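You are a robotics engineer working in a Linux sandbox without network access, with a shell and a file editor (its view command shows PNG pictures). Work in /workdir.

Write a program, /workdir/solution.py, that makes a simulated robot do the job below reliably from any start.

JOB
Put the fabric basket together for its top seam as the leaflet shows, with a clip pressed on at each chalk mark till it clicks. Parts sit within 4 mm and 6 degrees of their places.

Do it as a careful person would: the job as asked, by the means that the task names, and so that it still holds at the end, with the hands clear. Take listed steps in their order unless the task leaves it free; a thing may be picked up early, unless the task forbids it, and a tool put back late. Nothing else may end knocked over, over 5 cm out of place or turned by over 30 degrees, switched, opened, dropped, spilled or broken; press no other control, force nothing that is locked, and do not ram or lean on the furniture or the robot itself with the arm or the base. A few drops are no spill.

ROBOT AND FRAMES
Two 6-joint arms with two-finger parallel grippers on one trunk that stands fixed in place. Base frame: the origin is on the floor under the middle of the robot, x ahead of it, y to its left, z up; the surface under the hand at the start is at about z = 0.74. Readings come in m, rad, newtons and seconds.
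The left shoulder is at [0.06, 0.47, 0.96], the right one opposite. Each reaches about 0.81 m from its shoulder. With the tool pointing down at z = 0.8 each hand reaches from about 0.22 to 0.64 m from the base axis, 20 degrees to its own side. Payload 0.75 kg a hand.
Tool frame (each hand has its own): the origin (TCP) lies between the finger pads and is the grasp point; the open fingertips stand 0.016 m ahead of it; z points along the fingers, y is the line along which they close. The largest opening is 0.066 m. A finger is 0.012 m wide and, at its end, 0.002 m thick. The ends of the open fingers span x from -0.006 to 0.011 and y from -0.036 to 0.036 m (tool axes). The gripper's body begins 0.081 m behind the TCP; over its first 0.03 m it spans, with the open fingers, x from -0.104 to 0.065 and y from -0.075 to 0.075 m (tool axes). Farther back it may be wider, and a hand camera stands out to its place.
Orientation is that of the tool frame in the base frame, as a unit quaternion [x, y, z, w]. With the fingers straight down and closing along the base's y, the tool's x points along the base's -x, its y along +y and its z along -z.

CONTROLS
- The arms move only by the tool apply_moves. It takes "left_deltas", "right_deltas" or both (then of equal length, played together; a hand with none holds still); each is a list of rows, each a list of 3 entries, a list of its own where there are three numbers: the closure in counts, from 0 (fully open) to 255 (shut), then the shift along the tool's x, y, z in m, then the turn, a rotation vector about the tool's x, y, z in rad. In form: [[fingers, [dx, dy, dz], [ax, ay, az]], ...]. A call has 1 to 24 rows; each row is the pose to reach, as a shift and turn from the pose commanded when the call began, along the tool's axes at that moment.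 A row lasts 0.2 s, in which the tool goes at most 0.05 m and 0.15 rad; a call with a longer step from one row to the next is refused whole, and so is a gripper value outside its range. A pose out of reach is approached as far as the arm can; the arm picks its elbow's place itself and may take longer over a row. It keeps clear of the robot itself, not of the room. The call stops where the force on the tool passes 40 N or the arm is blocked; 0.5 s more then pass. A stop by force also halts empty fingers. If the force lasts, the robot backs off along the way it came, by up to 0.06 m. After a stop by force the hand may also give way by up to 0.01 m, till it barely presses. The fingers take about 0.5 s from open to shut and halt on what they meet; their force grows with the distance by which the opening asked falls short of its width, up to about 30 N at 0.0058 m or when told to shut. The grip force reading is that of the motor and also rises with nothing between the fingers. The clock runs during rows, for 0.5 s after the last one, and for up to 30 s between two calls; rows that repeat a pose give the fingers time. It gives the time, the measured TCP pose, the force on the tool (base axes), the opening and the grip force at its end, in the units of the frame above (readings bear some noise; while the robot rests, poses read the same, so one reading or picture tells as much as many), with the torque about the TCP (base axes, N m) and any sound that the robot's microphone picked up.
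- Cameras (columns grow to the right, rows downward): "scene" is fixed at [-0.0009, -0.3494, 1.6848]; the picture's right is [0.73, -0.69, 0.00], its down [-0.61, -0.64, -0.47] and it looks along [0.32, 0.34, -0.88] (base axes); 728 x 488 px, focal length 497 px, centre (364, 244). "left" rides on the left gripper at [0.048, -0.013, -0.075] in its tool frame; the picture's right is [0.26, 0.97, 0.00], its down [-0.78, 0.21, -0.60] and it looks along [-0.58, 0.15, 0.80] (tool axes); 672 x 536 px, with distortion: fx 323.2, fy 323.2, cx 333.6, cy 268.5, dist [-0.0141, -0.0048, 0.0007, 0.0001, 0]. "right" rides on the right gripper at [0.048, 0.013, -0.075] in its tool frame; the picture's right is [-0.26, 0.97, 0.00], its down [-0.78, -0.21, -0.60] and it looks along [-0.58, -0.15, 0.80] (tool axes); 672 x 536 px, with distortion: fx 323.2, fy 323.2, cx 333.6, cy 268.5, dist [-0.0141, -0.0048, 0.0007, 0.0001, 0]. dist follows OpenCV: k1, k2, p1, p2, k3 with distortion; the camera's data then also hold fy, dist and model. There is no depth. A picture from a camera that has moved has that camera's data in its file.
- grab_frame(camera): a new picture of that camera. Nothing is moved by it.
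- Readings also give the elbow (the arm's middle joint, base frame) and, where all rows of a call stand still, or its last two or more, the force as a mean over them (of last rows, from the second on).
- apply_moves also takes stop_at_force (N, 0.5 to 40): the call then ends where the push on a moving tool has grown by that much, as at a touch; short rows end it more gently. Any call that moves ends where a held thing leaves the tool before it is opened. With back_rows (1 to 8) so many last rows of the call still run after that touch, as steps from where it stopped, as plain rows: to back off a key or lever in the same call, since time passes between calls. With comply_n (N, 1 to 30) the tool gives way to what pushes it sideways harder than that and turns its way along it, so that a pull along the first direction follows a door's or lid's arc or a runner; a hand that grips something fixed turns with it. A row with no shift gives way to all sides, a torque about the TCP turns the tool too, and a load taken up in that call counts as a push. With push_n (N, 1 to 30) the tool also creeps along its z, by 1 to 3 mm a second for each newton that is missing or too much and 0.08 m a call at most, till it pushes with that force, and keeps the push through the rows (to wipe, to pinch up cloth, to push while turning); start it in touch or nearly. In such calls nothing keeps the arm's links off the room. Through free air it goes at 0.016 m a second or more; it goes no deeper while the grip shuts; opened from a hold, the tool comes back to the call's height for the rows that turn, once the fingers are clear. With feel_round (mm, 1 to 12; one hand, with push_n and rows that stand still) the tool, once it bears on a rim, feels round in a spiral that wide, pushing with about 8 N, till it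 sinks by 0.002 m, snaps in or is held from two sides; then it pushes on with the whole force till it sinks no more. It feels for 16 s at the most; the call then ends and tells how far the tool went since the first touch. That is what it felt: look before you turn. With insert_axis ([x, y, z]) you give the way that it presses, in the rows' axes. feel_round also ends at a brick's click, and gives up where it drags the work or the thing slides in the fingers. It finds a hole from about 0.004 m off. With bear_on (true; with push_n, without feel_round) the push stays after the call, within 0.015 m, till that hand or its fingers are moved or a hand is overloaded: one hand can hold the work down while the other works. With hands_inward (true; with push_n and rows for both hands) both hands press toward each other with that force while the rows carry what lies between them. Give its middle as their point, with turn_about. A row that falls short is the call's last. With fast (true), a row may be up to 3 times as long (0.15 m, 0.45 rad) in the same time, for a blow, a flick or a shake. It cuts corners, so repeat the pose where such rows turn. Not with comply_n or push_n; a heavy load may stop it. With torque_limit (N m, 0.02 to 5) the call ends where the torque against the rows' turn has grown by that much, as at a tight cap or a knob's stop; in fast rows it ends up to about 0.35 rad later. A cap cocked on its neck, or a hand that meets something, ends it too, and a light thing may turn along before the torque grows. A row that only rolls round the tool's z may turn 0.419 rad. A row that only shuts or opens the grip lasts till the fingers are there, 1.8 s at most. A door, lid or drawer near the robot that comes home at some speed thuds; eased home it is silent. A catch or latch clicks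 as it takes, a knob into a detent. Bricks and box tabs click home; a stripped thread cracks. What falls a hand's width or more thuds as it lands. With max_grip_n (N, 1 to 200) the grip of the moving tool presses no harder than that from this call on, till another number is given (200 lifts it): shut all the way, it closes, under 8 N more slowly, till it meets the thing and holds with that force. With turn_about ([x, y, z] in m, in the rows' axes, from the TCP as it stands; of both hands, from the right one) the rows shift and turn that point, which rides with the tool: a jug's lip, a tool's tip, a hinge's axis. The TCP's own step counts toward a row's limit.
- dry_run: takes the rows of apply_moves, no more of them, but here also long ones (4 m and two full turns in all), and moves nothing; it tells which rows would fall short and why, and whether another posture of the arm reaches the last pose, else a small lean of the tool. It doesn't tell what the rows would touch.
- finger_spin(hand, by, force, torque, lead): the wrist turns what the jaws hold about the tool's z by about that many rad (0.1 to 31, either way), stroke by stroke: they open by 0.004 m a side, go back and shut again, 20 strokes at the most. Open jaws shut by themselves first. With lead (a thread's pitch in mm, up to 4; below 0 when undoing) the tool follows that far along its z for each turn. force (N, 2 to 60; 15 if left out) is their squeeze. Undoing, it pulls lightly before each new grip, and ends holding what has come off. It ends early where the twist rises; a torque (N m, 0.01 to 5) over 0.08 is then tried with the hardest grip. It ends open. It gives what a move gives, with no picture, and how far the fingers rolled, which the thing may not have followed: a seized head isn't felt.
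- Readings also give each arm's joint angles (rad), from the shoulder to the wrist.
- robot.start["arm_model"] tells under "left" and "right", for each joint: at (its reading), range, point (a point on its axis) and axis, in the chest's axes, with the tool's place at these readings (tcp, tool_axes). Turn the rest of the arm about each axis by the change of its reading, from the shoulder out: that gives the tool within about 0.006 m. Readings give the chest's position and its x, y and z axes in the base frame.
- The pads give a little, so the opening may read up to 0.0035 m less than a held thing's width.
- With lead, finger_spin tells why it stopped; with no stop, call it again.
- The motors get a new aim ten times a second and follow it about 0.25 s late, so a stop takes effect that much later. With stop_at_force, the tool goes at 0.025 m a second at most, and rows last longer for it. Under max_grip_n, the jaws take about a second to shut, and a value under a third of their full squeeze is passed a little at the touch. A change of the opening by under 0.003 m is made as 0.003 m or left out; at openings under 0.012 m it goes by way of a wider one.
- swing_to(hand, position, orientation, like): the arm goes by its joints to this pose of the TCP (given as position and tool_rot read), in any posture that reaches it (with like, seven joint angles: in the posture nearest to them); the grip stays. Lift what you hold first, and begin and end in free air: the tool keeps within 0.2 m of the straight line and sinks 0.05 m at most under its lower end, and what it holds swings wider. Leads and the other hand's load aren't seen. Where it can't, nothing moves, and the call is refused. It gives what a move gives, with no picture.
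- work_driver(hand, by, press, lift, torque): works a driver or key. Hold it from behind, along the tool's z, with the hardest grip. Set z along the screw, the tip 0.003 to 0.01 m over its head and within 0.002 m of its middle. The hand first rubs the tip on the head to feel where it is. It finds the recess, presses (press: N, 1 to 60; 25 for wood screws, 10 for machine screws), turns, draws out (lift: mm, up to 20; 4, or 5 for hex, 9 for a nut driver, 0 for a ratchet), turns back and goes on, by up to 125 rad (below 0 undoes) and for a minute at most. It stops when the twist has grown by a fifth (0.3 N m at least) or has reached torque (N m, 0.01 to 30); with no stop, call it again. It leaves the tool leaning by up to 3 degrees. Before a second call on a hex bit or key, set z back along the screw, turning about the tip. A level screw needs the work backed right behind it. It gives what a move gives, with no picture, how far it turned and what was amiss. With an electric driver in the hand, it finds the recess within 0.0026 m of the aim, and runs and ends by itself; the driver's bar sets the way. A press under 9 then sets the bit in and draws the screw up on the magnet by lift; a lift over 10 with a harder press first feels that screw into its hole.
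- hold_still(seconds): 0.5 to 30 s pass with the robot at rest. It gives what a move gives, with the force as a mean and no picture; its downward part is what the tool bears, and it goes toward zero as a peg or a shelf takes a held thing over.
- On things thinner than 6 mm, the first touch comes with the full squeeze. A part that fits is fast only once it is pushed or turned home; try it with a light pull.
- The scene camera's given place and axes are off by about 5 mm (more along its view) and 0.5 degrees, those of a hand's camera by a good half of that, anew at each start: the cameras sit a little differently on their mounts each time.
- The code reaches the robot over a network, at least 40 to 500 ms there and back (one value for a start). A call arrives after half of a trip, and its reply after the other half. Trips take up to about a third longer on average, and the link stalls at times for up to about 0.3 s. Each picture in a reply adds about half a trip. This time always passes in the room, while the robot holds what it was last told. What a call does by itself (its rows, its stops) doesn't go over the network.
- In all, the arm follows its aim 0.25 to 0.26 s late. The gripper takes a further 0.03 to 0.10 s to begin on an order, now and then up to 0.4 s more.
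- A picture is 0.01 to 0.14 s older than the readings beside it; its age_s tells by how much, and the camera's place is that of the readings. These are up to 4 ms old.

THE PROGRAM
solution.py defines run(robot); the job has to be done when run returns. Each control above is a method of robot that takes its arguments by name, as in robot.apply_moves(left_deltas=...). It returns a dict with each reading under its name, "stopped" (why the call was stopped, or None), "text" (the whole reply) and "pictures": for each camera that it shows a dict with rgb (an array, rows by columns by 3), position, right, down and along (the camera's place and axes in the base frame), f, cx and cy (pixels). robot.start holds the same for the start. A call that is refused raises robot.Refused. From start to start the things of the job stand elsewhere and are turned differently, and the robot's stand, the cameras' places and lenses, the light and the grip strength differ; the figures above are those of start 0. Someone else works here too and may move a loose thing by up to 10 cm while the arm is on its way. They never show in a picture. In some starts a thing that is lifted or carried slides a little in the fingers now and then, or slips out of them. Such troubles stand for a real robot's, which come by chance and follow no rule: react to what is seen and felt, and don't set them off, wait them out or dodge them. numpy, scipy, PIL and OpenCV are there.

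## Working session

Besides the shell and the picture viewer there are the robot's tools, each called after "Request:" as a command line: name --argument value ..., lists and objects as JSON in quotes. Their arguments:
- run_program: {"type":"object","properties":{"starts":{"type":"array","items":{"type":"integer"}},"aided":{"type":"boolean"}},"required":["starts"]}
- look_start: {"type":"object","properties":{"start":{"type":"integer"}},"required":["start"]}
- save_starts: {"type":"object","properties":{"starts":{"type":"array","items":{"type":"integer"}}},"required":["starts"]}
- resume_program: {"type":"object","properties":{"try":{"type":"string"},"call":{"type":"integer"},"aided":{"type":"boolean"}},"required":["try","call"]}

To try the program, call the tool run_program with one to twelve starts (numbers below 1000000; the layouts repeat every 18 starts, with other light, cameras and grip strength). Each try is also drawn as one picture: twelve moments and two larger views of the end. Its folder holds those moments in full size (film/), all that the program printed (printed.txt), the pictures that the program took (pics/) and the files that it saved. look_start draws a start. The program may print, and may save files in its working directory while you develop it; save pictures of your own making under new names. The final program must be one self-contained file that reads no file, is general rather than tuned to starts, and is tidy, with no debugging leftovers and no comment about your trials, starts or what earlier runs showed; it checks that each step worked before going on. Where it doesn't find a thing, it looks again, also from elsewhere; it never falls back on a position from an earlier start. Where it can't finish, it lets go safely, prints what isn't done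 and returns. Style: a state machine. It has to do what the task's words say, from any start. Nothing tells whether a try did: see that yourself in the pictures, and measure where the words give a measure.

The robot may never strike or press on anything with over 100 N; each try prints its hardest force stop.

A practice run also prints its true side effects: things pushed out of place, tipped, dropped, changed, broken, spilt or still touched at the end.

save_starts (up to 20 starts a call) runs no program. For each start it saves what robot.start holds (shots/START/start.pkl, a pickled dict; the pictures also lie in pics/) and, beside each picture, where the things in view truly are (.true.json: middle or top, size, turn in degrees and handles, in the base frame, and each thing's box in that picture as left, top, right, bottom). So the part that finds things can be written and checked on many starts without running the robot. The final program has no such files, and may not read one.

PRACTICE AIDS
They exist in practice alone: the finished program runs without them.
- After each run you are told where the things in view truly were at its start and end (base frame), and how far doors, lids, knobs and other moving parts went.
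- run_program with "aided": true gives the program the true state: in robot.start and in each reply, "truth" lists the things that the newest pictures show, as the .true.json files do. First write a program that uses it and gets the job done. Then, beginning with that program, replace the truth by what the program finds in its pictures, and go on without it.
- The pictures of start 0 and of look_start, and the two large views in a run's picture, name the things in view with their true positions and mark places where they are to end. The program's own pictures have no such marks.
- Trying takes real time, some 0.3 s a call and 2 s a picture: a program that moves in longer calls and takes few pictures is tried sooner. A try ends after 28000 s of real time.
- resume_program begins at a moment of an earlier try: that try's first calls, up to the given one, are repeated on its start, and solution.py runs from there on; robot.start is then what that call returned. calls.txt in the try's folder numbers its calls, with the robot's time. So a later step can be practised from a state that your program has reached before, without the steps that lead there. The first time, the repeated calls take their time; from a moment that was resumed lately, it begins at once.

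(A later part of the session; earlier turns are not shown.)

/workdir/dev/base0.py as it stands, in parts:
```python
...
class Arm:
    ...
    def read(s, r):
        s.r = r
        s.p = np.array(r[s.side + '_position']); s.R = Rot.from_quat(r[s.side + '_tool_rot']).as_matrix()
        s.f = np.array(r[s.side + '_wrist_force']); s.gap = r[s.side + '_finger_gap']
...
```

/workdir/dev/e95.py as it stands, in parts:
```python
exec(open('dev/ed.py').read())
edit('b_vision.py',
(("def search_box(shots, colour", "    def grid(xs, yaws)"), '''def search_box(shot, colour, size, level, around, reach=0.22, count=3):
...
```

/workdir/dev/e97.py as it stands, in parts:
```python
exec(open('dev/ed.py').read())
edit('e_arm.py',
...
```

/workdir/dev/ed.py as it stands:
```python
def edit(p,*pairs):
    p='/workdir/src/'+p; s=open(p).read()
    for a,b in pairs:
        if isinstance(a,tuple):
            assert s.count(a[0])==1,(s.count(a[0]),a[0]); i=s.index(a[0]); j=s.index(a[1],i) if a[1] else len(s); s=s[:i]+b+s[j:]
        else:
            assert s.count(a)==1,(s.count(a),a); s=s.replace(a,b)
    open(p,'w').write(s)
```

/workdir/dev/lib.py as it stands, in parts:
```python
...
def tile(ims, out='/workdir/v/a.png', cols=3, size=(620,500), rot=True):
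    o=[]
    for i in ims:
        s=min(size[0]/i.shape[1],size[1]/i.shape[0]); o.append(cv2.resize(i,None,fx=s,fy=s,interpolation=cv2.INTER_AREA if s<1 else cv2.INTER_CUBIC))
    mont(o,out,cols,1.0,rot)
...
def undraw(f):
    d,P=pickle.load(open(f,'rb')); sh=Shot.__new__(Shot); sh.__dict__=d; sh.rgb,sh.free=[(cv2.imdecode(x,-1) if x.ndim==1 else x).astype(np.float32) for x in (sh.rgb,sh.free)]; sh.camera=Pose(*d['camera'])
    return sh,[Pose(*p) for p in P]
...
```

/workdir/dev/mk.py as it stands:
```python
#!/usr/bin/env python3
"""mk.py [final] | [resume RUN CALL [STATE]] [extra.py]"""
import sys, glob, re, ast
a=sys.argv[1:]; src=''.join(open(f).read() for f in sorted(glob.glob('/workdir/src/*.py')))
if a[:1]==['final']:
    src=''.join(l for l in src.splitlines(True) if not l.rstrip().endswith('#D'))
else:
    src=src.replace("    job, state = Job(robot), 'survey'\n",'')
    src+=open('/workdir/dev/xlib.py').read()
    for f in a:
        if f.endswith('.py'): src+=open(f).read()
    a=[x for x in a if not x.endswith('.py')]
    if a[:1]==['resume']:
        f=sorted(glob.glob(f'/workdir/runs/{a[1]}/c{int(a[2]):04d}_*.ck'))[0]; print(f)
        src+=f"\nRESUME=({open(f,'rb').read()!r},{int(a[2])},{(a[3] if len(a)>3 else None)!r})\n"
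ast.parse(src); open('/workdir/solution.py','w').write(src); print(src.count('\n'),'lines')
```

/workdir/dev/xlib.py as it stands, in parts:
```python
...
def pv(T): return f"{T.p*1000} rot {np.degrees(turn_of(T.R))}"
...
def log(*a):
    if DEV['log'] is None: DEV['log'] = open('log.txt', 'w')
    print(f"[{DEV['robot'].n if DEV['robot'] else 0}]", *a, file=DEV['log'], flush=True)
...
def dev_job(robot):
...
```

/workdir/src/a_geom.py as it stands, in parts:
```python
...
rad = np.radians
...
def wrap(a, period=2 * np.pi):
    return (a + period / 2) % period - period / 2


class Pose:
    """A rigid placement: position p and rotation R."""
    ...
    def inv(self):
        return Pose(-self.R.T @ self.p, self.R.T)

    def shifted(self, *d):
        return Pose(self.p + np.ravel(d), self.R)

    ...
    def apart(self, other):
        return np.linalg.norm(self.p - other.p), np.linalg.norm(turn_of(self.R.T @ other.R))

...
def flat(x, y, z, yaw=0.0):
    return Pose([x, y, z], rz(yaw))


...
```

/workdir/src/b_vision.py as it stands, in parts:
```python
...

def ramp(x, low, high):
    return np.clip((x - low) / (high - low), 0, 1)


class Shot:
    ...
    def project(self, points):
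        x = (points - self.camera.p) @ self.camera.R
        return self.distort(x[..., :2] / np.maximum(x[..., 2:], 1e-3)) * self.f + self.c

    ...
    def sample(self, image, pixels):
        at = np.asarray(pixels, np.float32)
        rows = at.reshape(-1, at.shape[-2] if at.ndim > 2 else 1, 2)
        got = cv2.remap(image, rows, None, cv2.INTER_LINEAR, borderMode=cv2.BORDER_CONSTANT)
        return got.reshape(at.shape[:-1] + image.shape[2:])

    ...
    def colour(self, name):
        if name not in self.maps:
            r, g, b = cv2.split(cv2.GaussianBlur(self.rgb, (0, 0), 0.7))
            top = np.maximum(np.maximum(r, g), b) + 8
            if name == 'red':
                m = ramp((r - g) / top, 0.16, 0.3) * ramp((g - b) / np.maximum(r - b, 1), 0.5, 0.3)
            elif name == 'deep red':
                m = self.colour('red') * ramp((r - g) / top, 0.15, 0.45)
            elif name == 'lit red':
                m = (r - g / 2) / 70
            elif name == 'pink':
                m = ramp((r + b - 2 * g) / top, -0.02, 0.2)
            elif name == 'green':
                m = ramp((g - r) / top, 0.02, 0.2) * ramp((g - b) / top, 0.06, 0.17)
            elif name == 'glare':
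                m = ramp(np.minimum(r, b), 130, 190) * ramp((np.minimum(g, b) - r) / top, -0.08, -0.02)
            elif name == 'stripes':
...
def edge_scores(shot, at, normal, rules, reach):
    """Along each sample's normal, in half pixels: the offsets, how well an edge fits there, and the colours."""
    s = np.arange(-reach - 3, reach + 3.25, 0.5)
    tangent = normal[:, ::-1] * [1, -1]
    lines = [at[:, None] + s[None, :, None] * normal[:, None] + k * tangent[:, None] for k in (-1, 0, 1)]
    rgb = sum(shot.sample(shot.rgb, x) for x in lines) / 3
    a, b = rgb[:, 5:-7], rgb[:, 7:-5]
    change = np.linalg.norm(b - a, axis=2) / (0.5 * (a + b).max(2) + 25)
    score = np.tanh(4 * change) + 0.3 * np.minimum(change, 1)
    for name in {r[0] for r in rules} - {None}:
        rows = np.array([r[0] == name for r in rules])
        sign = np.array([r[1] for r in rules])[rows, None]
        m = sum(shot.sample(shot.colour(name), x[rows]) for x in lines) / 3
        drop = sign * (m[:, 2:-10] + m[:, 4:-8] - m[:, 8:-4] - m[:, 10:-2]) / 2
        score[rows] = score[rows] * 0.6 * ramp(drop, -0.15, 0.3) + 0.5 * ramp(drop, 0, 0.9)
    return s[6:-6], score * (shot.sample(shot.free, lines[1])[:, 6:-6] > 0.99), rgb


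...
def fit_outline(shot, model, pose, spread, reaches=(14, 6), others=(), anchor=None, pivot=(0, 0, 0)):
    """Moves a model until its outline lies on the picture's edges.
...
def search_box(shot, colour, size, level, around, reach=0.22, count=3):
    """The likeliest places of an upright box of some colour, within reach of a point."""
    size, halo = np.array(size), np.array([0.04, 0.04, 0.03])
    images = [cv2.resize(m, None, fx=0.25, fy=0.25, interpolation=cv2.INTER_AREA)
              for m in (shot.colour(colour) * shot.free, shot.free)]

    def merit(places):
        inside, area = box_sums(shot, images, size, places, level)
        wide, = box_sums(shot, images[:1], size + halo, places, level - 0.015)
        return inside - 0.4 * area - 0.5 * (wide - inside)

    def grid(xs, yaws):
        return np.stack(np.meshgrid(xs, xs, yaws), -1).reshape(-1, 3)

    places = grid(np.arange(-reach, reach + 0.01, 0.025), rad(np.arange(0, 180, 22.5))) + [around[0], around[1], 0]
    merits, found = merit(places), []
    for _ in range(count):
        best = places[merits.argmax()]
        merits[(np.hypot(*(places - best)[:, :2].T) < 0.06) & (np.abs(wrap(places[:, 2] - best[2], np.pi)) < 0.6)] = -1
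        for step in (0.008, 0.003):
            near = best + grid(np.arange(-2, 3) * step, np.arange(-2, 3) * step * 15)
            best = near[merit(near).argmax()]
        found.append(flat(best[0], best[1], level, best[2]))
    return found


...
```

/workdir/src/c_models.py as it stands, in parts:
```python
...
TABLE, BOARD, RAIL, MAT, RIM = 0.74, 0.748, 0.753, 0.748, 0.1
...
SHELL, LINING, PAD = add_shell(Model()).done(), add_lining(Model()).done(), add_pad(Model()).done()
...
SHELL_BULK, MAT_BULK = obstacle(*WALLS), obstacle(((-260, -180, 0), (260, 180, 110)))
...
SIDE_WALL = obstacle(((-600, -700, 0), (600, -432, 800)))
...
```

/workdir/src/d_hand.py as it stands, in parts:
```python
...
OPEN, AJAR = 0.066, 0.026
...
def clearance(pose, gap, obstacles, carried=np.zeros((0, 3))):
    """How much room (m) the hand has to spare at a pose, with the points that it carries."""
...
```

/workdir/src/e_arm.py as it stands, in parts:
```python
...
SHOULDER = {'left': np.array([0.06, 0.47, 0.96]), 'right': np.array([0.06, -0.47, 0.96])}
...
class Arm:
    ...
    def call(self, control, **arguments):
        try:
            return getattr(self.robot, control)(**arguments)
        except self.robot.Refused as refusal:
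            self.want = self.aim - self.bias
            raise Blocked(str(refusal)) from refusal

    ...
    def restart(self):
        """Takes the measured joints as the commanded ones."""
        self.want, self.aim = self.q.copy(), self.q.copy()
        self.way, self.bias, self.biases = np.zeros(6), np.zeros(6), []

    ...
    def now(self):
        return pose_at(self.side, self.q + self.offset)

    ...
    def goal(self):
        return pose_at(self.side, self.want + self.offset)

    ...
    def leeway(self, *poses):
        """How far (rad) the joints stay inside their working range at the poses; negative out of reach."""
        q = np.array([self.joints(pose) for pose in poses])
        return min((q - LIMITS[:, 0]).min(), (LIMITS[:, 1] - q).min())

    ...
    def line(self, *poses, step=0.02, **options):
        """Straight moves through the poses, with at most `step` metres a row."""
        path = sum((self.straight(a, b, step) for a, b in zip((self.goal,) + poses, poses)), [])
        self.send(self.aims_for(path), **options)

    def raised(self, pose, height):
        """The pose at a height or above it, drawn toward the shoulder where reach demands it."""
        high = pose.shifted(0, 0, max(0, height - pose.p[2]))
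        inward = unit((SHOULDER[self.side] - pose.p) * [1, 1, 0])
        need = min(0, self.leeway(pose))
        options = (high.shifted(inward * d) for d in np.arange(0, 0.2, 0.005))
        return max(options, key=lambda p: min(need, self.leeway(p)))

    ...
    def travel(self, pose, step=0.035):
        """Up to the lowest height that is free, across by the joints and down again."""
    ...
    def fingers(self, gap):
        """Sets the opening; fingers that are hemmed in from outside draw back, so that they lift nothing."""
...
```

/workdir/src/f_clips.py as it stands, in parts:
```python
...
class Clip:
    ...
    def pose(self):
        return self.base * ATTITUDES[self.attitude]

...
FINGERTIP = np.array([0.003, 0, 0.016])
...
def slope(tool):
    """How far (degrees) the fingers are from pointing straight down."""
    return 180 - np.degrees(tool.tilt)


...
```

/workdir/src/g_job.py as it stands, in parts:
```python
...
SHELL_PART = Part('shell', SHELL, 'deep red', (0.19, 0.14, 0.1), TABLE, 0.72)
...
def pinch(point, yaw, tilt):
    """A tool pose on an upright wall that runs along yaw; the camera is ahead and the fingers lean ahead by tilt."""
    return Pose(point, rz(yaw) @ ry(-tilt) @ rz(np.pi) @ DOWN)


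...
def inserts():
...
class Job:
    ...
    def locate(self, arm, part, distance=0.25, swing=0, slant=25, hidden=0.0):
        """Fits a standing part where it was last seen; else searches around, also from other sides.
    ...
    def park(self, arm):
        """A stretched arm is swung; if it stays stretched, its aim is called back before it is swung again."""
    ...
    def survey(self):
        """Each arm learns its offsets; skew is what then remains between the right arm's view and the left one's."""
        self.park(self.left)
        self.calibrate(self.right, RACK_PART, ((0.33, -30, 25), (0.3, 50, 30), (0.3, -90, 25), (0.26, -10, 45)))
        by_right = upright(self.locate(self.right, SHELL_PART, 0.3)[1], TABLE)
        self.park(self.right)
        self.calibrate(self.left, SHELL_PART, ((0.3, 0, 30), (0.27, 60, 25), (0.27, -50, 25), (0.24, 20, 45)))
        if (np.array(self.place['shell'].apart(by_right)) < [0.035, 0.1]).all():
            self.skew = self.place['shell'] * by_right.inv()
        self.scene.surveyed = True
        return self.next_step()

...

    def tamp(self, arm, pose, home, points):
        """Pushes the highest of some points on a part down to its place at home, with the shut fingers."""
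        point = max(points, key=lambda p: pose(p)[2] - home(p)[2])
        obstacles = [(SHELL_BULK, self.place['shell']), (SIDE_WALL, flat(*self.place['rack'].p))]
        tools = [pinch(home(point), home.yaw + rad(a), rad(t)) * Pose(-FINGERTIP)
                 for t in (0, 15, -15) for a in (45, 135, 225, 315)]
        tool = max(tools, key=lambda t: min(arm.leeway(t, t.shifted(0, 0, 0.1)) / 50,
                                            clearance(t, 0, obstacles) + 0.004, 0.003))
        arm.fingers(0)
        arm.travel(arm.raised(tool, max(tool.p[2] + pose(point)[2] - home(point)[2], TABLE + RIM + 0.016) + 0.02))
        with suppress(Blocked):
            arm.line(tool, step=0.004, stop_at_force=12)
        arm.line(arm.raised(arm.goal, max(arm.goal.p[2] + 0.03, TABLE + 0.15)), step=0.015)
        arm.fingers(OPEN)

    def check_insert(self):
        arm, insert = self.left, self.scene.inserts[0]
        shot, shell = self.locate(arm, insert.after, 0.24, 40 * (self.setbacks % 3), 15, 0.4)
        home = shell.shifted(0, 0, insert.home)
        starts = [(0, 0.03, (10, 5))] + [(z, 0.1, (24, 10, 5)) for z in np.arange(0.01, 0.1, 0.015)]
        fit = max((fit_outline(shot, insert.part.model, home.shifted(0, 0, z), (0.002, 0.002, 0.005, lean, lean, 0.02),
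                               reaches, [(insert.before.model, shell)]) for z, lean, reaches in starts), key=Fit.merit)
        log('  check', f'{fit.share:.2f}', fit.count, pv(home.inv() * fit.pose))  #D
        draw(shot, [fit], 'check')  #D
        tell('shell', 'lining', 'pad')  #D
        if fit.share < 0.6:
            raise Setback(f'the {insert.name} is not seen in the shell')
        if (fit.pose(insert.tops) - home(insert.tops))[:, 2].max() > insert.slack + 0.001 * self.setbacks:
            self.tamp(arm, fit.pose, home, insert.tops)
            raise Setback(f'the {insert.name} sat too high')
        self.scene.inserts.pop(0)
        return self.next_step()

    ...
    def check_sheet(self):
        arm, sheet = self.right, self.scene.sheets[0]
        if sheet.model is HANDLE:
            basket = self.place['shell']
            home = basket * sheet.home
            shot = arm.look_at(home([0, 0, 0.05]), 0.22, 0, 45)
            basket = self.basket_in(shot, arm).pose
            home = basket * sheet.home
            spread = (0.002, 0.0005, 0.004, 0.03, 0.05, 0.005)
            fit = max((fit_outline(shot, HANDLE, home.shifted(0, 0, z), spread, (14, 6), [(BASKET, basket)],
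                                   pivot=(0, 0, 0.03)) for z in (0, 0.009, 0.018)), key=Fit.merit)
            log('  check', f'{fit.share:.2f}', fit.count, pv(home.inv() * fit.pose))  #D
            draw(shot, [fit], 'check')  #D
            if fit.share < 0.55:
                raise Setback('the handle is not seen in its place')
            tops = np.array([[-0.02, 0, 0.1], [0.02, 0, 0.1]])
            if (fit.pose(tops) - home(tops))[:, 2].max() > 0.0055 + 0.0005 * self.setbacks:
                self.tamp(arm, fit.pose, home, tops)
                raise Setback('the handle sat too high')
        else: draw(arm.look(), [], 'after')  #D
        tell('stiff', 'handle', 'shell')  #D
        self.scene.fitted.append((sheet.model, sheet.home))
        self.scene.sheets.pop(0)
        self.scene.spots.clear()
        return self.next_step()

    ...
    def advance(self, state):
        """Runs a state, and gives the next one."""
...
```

```bash
cd /workdir && cp -r src keep/src_055 && python3 - <<'E'
exec(open('dev/ed.py').read())
s=open('src/g_job.py').read()
a=s.index("    def tamp(self, arm, pose, home, points):"); b=s.index("    def check_insert(self):")
s=s[:a]+'''    def tamp(self, pose, home, points):
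        """Pushes the highest of some points on a part down to its place at home, with the nearer hand's fingers."""
        point = max(points, key=lambda p: pose(p)[2] - home(p)[2])
        lift = max(pose(point)[2], TABLE + RIM) - home(point)[2] + 0.02
        arm, other = sorted(self.scene.arms, key=lambda a: np.linalg.norm(home(point) - SHOULDER[a.side]))
        view = Pose() if arm is self.left or self.scene.on_bench else self.skew.inv()
        obstacles = [(SHELL_BULK, view * self.place['shell']), (SIDE_WALL, flat(*self.place['rack'].p))]
        tools = [view * pinch(home(point), home.yaw + rad(a), rad(t)) * Pose(-FINGERTIP)
                 for t in (0, 15, -15, 30, -30) for a in (45, 135, 225, 315)]
        tool = max(tools, key=lambda t: min(arm.leeway(t, t.shifted(0, 0, lift)) / 50,
                                            clearance(t, 0, obstacles) + 0.004, 0.002))
        self.park(other)
        arm.fingers(0)
        arm.travel(arm.raised(tool, tool.p[2] + lift))
        with suppress(Blocked):
            arm.line(tool, step=0.004, stop_at_force=12)
        log('      tamp', arm.side, round(slope(tool)), (arm.now.p - tool.p) * 1000, arm.force)  #D
        arm.line(arm.raised(arm.goal, max(arm.goal.p[2] + 0.03, TABLE + 0.15)), step=0.015)
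        arm.fingers(OPEN)

'''+s[b:]
s=s.replace("self.tamp(arm, fit.pose, home, insert.tops)","self.tamp(fit.pose, home, insert.tops)").replace("self.tamp(arm, fit.pose, home, tops)","self.tamp(fit.pose, home, tops)")
s=s.replace("""        arm, insert = self.left, self.scene.inserts[0]
        shot, shell = self.locate(arm, insert.after""","""        arm, insert = self.left, self.scene.inserts[0]
        self.park(self.right)
        shot, shell = self.locate(arm, insert.after""")
open('src/g_job.py','w').write(s)
E
cat src/d_hand.py | sed -n 1,60p
cat > x/jam1.py <<'E'

def truth(job, note):
    r = job.left.call('grab_frame', camera='scene')
    print(note, [(t['name'][:8], t['centre'], t['yaw'], t['tilt'], t['foot_top_z']) for t in r['truth'] if 'lining' in t['name'] or 'shell' in t['name']])
def run(robot):
    job, state = dev_job(robot)
    for a in job.scene.arms: a.restart()
    job.left.grip = 0
    print('skew', pv(job.skew), (job.skew * job.place['shell']).p - job.place['shell'].p)
    state = 'check_insert'
    for i in range(9):
        state = job.advance(state)
        if state != 'check_insert': truth(job, state)
        if state == 'take_insert': break
E
python3 dev/mk.py resume 058_start6367 52 x/jam1.py
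```

```text
# ---------------------------------------------------------------- the hand as its camera sees it

OPEN, AJAR = 0.066, 0.026


def camera_mount(side):
    s = 1 if side == 'right' else -1
    u, _, v = np.linalg.svd(np.array([[-0.2565 * s, 0.9665, 0.001], [-0.7763, -0.206 * s, -0.5957],
                                      [-0.5759, -0.153 * s, 0.803]]).T)
    return Pose([0.0483, 0.0127 * s, -0.0748], u @ v)


# A finger in mm of the tool frame, y counted outward from its pad: hulls, then three straight edges.
FINGER_HULLS = (
    [(9, 0, 14), (-2, 0, 14), (9, 1.5, 14), (-2, 1.5, 14), (14.5, 12, -14), (14, 1, -14), (-22, 4, -48), (-22, 20, -48),
     (14, 2, -48), (14, 24, -48)],
    [(x, y, z) for x, z, low, high in ((14.5, -16, 1, 12), (22, -42, 4, 24), (27.5, -48, 5, 27), (28, -54, 5, 27),
                                       (20, -64, 3, 27), (-24, -64, 3, 27)) for y in (low, high)],
    [(x, y, z) for x, z in ((19, -58), (19, -70), (-30, -58), (-30, -70)) for y in (-2, 34)])
FINGER_EDGES = (((6.5, 0, 13.6), (0.5, -0.15, 13.3), 12), ((-3.4, 0.4, 9), (-16.3, 3.8, -30), 20),
                ((9.6, 1.1, 10), (14, 10.3, -11), 20))


def hide_fingers(shot, tool, gap, margin=5):
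    mask = np.zeros((shot.h, shot.w), np.uint8)
    for s in (-1, 1):
        for hull in FINGER_HULLS:
            at = shot.project(tool(np.array(hull) * [1, s, 1] / 1000 + [0, s * gap / 2, 0]))
            cv2.fillConvexPoly(mask, cv2.convexHull(np.round(at).astype(np.int32)), 1)
    mask = cv2.dilate(mask, cv2.getStructuringElement(cv2.MORPH_ELLIPSE, (2 * margin + 1,) * 2))
    mask[:2] = mask[-2:] = mask[:, :2] = mask[:, -2:] = 1
    shot.free = (1 - mask).astype(np.float32)


def white_balance(picture, side):
    """The gains that give the open fingers their usual grey."""
    shot = Shot(picture, camera_mount(side))
    hide_fingers(shot, Pose(), OPEN, 0)
    grey = np.median(shot.rgb[cv2.erode(1 - shot.free, np.ones((15, 15))) > 0.5], 0) + 1
    return np.clip(np.array([1.06, 1, 0.97]) * grey[1] / grey, 0.85, 1.15) ** 0.8


def find_mount(picture, side):
    """Where the camera sits on the hand, from the edges of the open fingers."""
    shot, nominal = Shot(picture), camera_mount(side)
    P, T, inner = [], [], []
    for s, (a, b, n) in product((-1, 1), FINGER_EDGES):
        line = np.linspace(a, b, n) * [1, s, 1] / 1000 + [0, s * OPEN / 2, 0]
        P.append(line)
        T.append(np.tile(line[-1] - line[0], (n, 1)))
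        inner.append(np.tile([0.002, s * (OPEN / 2 + 0.003), -0.005], (n, 1)))
    P, T, inner = np.vstack(P), np.vstack(T), np.vstack(inner)
    spread = np.array([0.002, 0.002, 0.003, 0.007, 0.007, 0.007])

    def seen(x, points=P):
        shot.camera = Pose(nominal.p + x[:3], turn(x[3:]) @ nominal.R)
        return shot.project(points)

/workdir/runs/058_start6367/c0052_check_insert.ck
2281 lines
```

Request:
resume_program --try "056_start6367" --call 57 --aided true

```text
start 6367: the program ran to its end; ended at 164 s after 18 calls; force stops 0; side effects: none; picture: runs/061_start6367/film.png
truly, at the start (base frame, m): basket shell middle [0.445, 0.053, 0.79], turned -98.0 degrees; striped lining middle [0.557, 0.411, 0.796], turned 9.0 degrees; base pad middle [0.373, 0.385, 0.765], turned -96.0 degrees; long stiffener middle [0.573, -0.198, 0.794], turned -90.0 degrees; short stiffener middle [0.572, -0.35, 0.777], turned -90.0 degrees; basket handle middle [0.469, -0.188, 0.8], turned -90.0 degrees; long stiffener middle [0.523, -0.198, 0.794], turned -90.0 degrees; short stiffener middle [0.522, -0.35, 0.777], turned -90.0 degrees; basket handle middle [0.469, -0.332, 0.8], turned -90.0 degrees; binding clip middle [0.372, -0.136, 0.764], turned 142.0 degrees; binding clip middle [0.436, -0.202, 0.764], turned -77.0 degrees; binding clip middle [0.409, -0.29, 0.769], turned -90.0 degrees; binding clip middle [0.349, -0.443, 0.747], turned -76.0 degrees; binding clip middle [0.328, -0.127, 0.764], turned -141.0 degrees; binding clip middle [0.325, -0.242, 0.764], turned 32.0 degrees; binding clip middle [0.288, -0.312, 0.749], turned -86.0 degrees
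truly, at the end (base frame, m): basket shell middle [0.449, 0.054, 0.79], turned -99.0 degrees; striped lining middle [0.449, 0.054, 0.792], turned -99.0 degrees; base pad middle [0.373, 0.385, 0.765], turned -96.0 degrees; long stiffener middle [0.573, -0.198, 0.794], turned -90.0 degrees; short stiffener middle [0.572, -0.35, 0.777], turned -90.0 degrees; basket handle middle [0.469, -0.188, 0.8], turned -90.0 degrees; long stiffener middle [0.523, -0.198, 0.794], turned -90.0 degrees; short stiffener middle [0.522, -0.35, 0.777], turned -90.0 degrees; basket handle middle [0.469, -0.332, 0.8], turned -90.0 degrees; binding clip middle [0.372, -0.136, 0.764], turned 142.0 degrees; binding clip middle [0.436, -0.202, 0.764], turned -77.0 degrees; binding clip middle [0.409, -0.29, 0.769], turned -90.0 degrees; binding clip middle [0.349, -0.443, 0.747], turned -76.0 degrees; binding clip middle [0.328, -0.127, 0.764], turned -141.0 degrees; binding clip middle [0.325, -0.242, 0.764], turned 32.0 degrees; binding clip middle [0.288, -0.312, 0.749], turned -86.0 degrees
skew [27.17  1.76  0.  ] rot [ 0.    0.   -1.94] [ 0.03 -0.01  0.  ]
Setback in check_insert: the lining sat too high
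recover [('basket s', [0.449, 0.054, 0.79], -99.0, 0, [0.74, 0.84]), ('striped ', [0.449, 0.054, 0.792], -99.0, 0, [0.744, 0.84])]
take_insert [('basket s', [0.449, 0.054, 0.79], -99.0, 0, [0.74, 0.84]), ('striped ', [0.449, 0.054, 0.792], -99.0, 0, [0.744, 0.84])]
```

```bash
cd /workdir && cat $(ls -d runs/*_start6367 | tail -1)/log.txt | grep -v TRUE | cut -c1-170
```

```text
[54]   locate shell 0 0.32 99 [475.96  75.93 739.25] yaw 81.2 lean [-1.39  0.35]
[56]   locate shell 1 0.45 172 [457.81  56.94 739.74] yaw 81.1 lean [-0.9  -0.02]
[58]   locate shell 2 0.39 121 [455.84  58.88 740.44] yaw 81.2 lean [ 0.14 -0.02]
[58]   check 0.89 82 [-0.12  0.25 53.31] rot [-0.56  1.42 -0.06]
[62]       tamp right 15 [-0.07 -0.96 -2.15] [-0.7  1.4 11.2]
[64] SETBACK in check_insert: the lining sat too high
[69]   locate shell 0 0.93 286 [456.78  59.78 740.16] yaw 81.3 lean [-0.03 -0.34]
[69]   check 0.97 69 [ 0.14  0.81 -0.64] rot [0.95 0.18 0.04]
```

```bash
cd /workdir && python3 - <<'E'
import glob,re,numpy as np
out=[]
for f in sorted(glob.glob('runs/04[3579]_start*/log.txt')):
    L=open(f).read().split('STATE take_insert')[0]
    L=L[L.rindex('STATE survey'):]
    sh=[(m.start(),float(m.group(1)),np.array(m.group(2).split(),float),float(m.group(3))) for m in re.finditer(r'locate shell \d (\S+) \d+ \[(.*?)\] yaw (\S+)',L)]
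    first_learn=[m.start() for m in re.finditer('learn',L)][4]
    ml=[m.start() for m in re.finditer('mount left',L)]
    if not ml: continue
    r=[s for s in sh if s[0]<ml[0]][-1]
    m=list(re.finditer(r'learn \[(.*?)\] yaw (\S+)',L))[-1]
    out.append((np.linalg.norm((np.array(m.group(1).split(),float)-r[2])[:2]),(float(m.group(2))-r[3]+90)%180-90))
o=np.array(out); print(len(o),np.sort(o[:,0]).round(0),np.sort(np.abs(o[:,1])).round(1)[-8:])
E
```

```text
36 [ 3.  3.  7.  8.  9.  9.  9. 10. 10. 13. 13. 13. 14. 15. 15. 15. 16. 16.
 16. 17. 17. 17. 17. 17. 17. 17. 18. 19. 19. 19. 19. 20. 30. 33. 33. 40.] [1.5 1.5 1.7 1.8 2.1 2.1 2.4 2.4]
```

```bash
cd /workdir && sed -i 's/< \[0.035, 0.1\]).all():\n            self.skew/X/' src/g_job.py && python3 - <<'E'
exec(open('dev/ed.py').read())
edit('g_job.py', ("apart(by_right)) < [0.035, 0.1]).all():", "apart(by_right)) < [0.055, 0.1]).all():"))
E
python3 - <<'E'
exec(open('dev/lib.py').read())
fs=sorted(glob.glob('runs/058_start6443/d*_shell.pkl'))
T=flat(0.4788,0.0609,0.7386,rad(94.8))
for i in range(8):
    sh,P=undraw(fs[i]); sh.maps={}
    pts={'wall hi':(0,0.07,0.065),'wall lo':(0,0.07,0.025),'wall foot':(0,0.07,0.006),'table':(0,0.08,0),'table2':(0,0.12,0),'far in':(0,-0.067,0.08)}
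    print(i, ' | '.join(f"{k} {sh.sample(sh.rgb, sh.project(T(np.array([p])))).round(0)[0]}" for k,p in pts.items()), sh.rgb.max((0,1)))
E
```

```text
0 wall hi [232. 227. 213.] | wall lo [232. 213. 196.] | wall foot [187. 140. 123.] | table [195. 142. 109.] | table2 [222. 174. 141.] | far in [232. 163. 137.] [232. 255. 255.]
1 wall hi [232. 255. 252.] | wall lo [232. 255. 252.] | wall foot [219. 213. 201.] | table [203. 149. 119.] | table2 [231. 188. 154.] | far in [231. 185. 166.] [232. 255. 255.]
2 wall hi [232. 208. 191.] | wall lo [231. 202. 184.] | wall foot [205. 134. 113.] | table [190. 134. 103.] | table2 [224. 169. 132.] | far in [232. 164. 138.] [232. 255. 255.]
3 wall hi [230. 219. 203.] | wall lo [232. 219. 204.] | wall foot [227. 164. 146.] | table [194. 139. 107.] | table2 [231. 180. 144.] | far in [90. 78. 70.] [232. 255. 255.]
4 wall hi [231. 217. 197.] | wall lo [231. 208. 186.] | wall foot [232. 145. 123.] | table [208. 144. 109.] | table2 [232. 182. 142.] | far in [232. 180. 155.] [232. 255. 255.]
5 wall hi [232. 208. 189.] | wall lo [230. 198. 177.] | wall foot [207. 126. 106.] | table [194. 135. 102.] | table2 [232. 174. 133.] | far in [232. 170. 141.] [232. 255. 255.]
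6 wall hi [231. 202. 181.] | wall lo [232. 174. 150.] | wall foot [214.  99.  70.] | table [188. 127.  96.] | table2 [227. 162. 120.] | far in [230. 171. 148.] [232. 255. 255.]
7 wall hi [230. 197. 180.] | wall lo [229. 183. 164.] | wall foot [206. 122. 101.] | table [187. 127.  95.] | table2 [223. 166. 128.] | far in [231. 163. 139.] [232. 255. 255.]
```

```bash
cd /workdir && python3 - <<'E'
exec(open('dev/ed.py').read())
edit('b_vision.py', ("""            elif name == 'lit red':""", """            elif name == 'bleached':
                m = ramp(b, 140, 180) * ramp(r - b, 0, 20)
            elif name == 'lit red':"""),
("""    for name in {r[0] for r in rules} - {None}:
        rows = np.array([r[0] == name for r in rules])
        sign = np.array([r[1] for r in rules])[rows, None]
        m = sum(shot.sample(shot.colour(name), x[rows]) for x in lines) / 3
        drop = sign * (m[:, 2:-10] + m[:, 4:-8] - m[:, 8:-4] - m[:, 10:-2]) / 2
""","""
    def fall(name, rows):
        m = sum(shot.sample(shot.colour(name), x[rows]) for x in lines) / 3
        return (m[:, 2:-10] + m[:, 4:-8] - m[:, 8:-4] - m[:, 10:-2]) / 2

    for name in {r[0] for r in rules} - {None}:
        rows = np.array([r[0] == name for r in rules])
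        drop = np.array([r[1] for r in rules])[rows, None] * fall(name, rows)
        if name == 'red':
            drop += BLEACH * np.maximum(fall('bleached', rows), 0)
"""),
("""              for m in (shot.colour(colour) * shot.free, shot.free)]""","""              for m in (shot.colour(colour) * shot.free, shot.free * (1 - NEUTRAL * shot.colour('bleached') * (colour == 'deep red')))]"""),
("def ramp(x, low, high):", "BLEACH, NEUTRAL = 0.7, 1.0\n\n\ndef ramp(x, low, high):"))
E
cat > dev/t_bleach.py <<'E'
exec(open('/workdir/dev/lib.py').read())
def find(shot, part, guess, aim, calibrated=True):
    spread = (0.01, 0.01, 0.004, 0.015, 0.015, 0.06) if calibrated else (0.02, 0.02, 0.015, 0.05, 0.05, 0.1)
    ff = lambda p: fit_outline(shot, part.model, p, spread, (25, 12, 5))
    fit = ff(guess)
    if fit.share < part.need or fit.count <= 90:
        boxes = search_box(shot, part.colour, part.size, part.level, aim)
        starts = [p * flat(0, 0, 0, a) for p in boxes for a in (0, -0.15, 0.15)]
        fit = max([fit] + [ff(p) for p in starts], key=lambda f: f.share * (f.count > 90))
    return fit
if __name__=='__main__':
    fs=sorted(glob.glob('runs/058_start6443/d*_shell.pkl'))[:8]
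    T=flat(0.4788,0.0609,0.7386,rad(94.8))
    for BLEACH,NEUTRAL in ((0,0),(0.7,0),(0.7,1),(0.7,2),(1,1.5)):
        out=[]
        for f in fs:
            sh,P=undraw(f); sh.maps={}
            g=flat(0.45,0.05,TABLE)
            a=find(sh,SHELL_PART,g,g.p); b=fit_outline(sh,SHELL,T,(0.01, 0.01, 0.004, 0.015, 0.015, 0.06),(25,12,5))
            out.append(f"{a.share:.2f}{'*' if np.linalg.norm((a.pose.p-T.p)[:2])<0.012 and abs(wrap(a.pose.yaw-T.yaw,np.pi))<0.1 else ' '}/{b.share:.2f}")
        print(BLEACH,NEUTRAL,' '.join(out),flush=True)
E
time python3 dev/t_bleach.py
```

```text
0 0 0.29 /0.67 0.60*/0.60 0.23 /0.96 0.25 /0.87 0.10 /0.68 0.11 /0.90 0.19 /0.61 0.13 /0.85
0.7 0 0.28 /0.73 0.72*/0.72 0.25 /0.99 0.26 /0.95 0.11 /0.84 0.21 /0.90 0.23 /0.69 0.13 /0.92
0.7 1 0.28 /0.73 0.72*/0.72 0.25 /0.99 0.87*/0.95 0.11 /0.84 0.21 /0.90 0.69*/0.69 0.13 /0.92
0.7 2 0.74*/0.73 0.72*/0.72 0.99*/0.99 0.95*/0.95 0.84*/0.84 0.21 /0.90 0.70*/0.69 0.13 /0.92
1 1.5 0.86*/0.85 0.80*/0.80 0.99*/0.99 0.95*/0.95 0.12 /0.87 0.21 /0.91 0.69*/0.69 0.14 /0.93
real	0m59.990s
user	1m53.950s
sys	0m0.413s
```

```bash
cd /workdir && python3 - <<'E'
exec(open('dev/ed.py').read())
edit('b_vision.py', ("""shot.free * (1 - NEUTRAL * shot.colour('bleached') * (colour == 'deep red')))]""","shot.free)]"),
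("""            elif name == 'lit red':""", """            elif name == 'sunlit red':
                m = np.maximum(self.colour('deep red'), NEUTRAL * self.colour('bleached'))
            elif name == 'lit red':"""))
E
cat > dev/t_bleach2.py <<'E'
exec(open('/workdir/dev/t_bleach.py').read().split("if __name__")[0])
fs=sorted(glob.glob('runs/058_start6443/d*_shell.pkl'))[:8]
T=flat(0.4788,0.0609,0.7386,rad(94.8))
shots=[undraw(f)[0] for f in fs]
def show(name, colour, size, level):
    out=[]
    for sh in shots:
        sh.maps={}
        bs=search_box(sh,colour,size,level,np.array([0.45,0.05,0.74]))
        e=[(np.linalg.norm((b.p-T.p)[:2])*1000, np.degrees(abs(wrap(b.yaw-T.yaw,np.pi)))) for b in bs]
        k=int(np.argmin([a+1.5*b for a,b in e])); out.append(f"{k}:{e[k][0]:3.0f}/{e[k][1]:2.0f}")
    print(f'{name:12}',' '.join(out),flush=True)
for NEUTRAL in (0.5,0.7,1.0): show(f'sunlit{NEUTRAL}','sunlit red',(0.19,0.14,0.1),TABLE)
show('deep','deep red',(0.19,0.14,0.1),TABLE)
show('red','red',(0.19,0.14,0.1),TABLE)
show('pink','pink',(0.19,0.14,0.1),TABLE)
show('mouth','deep red',(0.19,0.14,0.001),TABLE+0.1)
show('mouthred','red',(0.19,0.14,0.001),TABLE+0.1)
show('mouthpink','pink',(0.19,0.14,0.001),TABLE+0.1)
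ims=[cv2.cvtColor((255*sh.colour('sunlit red')*sh.free).astype(np.uint8),cv2.COLOR_GRAY2BGR) for sh in shots]
tile(ims,cols=4,size=(320,256),rot=False)
E
time python3 dev/t_bleach2.py
```

```text
sunlit0.5    0:  4/ 5 0:  4/ 1 0: 13/41 0: 15/13 0: 15/ 5 0: 88/12 1: 12/ 8 0: 58/18
sunlit0.7    0:  5/ 5 0:  5/ 2 0:  2/ 5 0:  4/ 0 0: 15/ 5 0: 76/10 0: 17/ 1 0:  9/ 5
sunlit1.0    0:  5/ 5 0:  5/ 2 0:  5/ 2 0:  4/ 0 0:  9/ 2 1: 43/ 5 0:  1/ 3 0:  9/ 2
deep         0: 35/ 7 0:  4/ 1 1: 57/ 2 1: 46/ 8 0: 89/ 7 0: 90/ 9 1:261/26 0: 88/ 9
red          0: 35/ 7 0: 16/ 2 0: 70/ 5 1: 46/ 8 0: 85/10 0: 93/12 2: 24/ 7 0: 87/ 9
pink         0: 35/ 5 0: 16/ 2 0: 57/ 3 0: 54/ 2 0: 84/ 2 0: 89/12 2:  5/ 8 0: 86/12
mouth        0:  2/ 2 0: 31/ 1 0:  8/ 2 0:  2/ 1 0:  5/ 1 0:  4/ 9 1:  4/ 5 0:  1/ 1
mouthred     0:  2/ 2 0: 31/ 1 0:  8/ 2 0:  2/ 1 0:  2/ 1 0:  6/12 0:  7/ 1 0:  1/ 1
mouthpink    0:  2/ 2 0: 31/ 1 0:  5/ 1 0:  4/ 1 0:  2/ 1 1:  6/12 1:  6/ 5 0:  3/ 0
real	0m6.030s
user	0m5.864s
sys	0m0.248s
```

View /workdir/v/a.png

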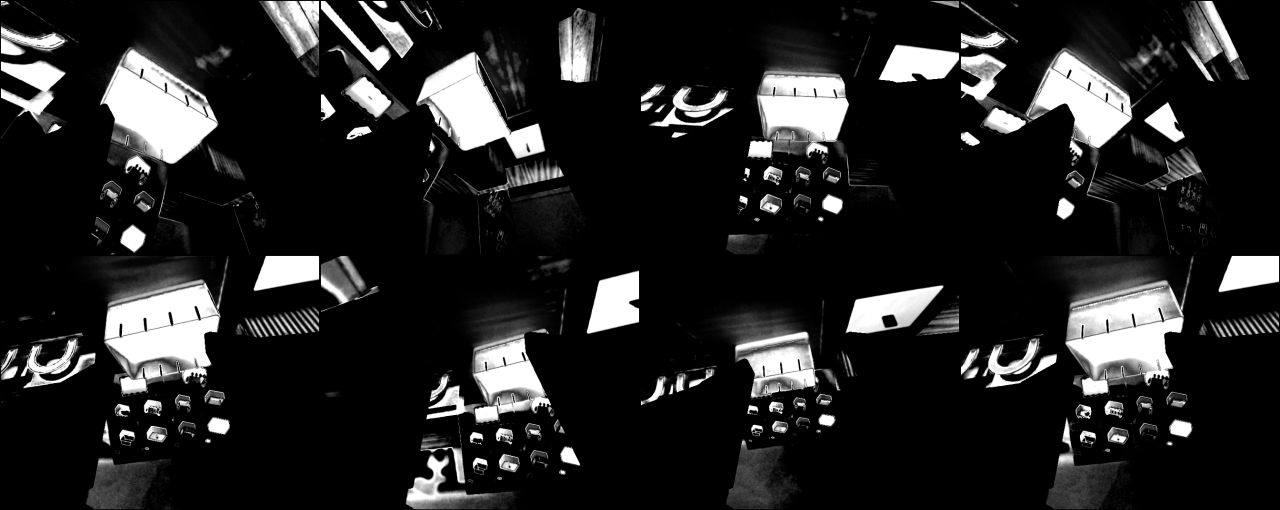

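```bash
cd /workdir && wc -l src/*.py && grep -n "BLEACH\|NEUTRAL\|bleached\|sunlit" src/*.py
```

```text
    98 src/a_geom.py
   415 src/b_vision.py
   169 src/c_models.py
   106 src/d_hand.py
   313 src/e_arm.py
   133 src/f_clips.py
   973 src/g_job.py
  2207 total
src/b_vision.py:5:BLEACH, NEUTRAL = 0.7, 1.0
src/b_vision.py:71:            elif name == 'bleached':
src/b_vision.py:73:            elif name == 'sunlit red':
src/b_vision.py:74:                m = np.maximum(self.colour('deep red'), NEUTRAL * self.colour('bleached'))
src/b_vision.py:222:            drop += BLEACH * np.maximum(fall('bleached', rows), 0)
```

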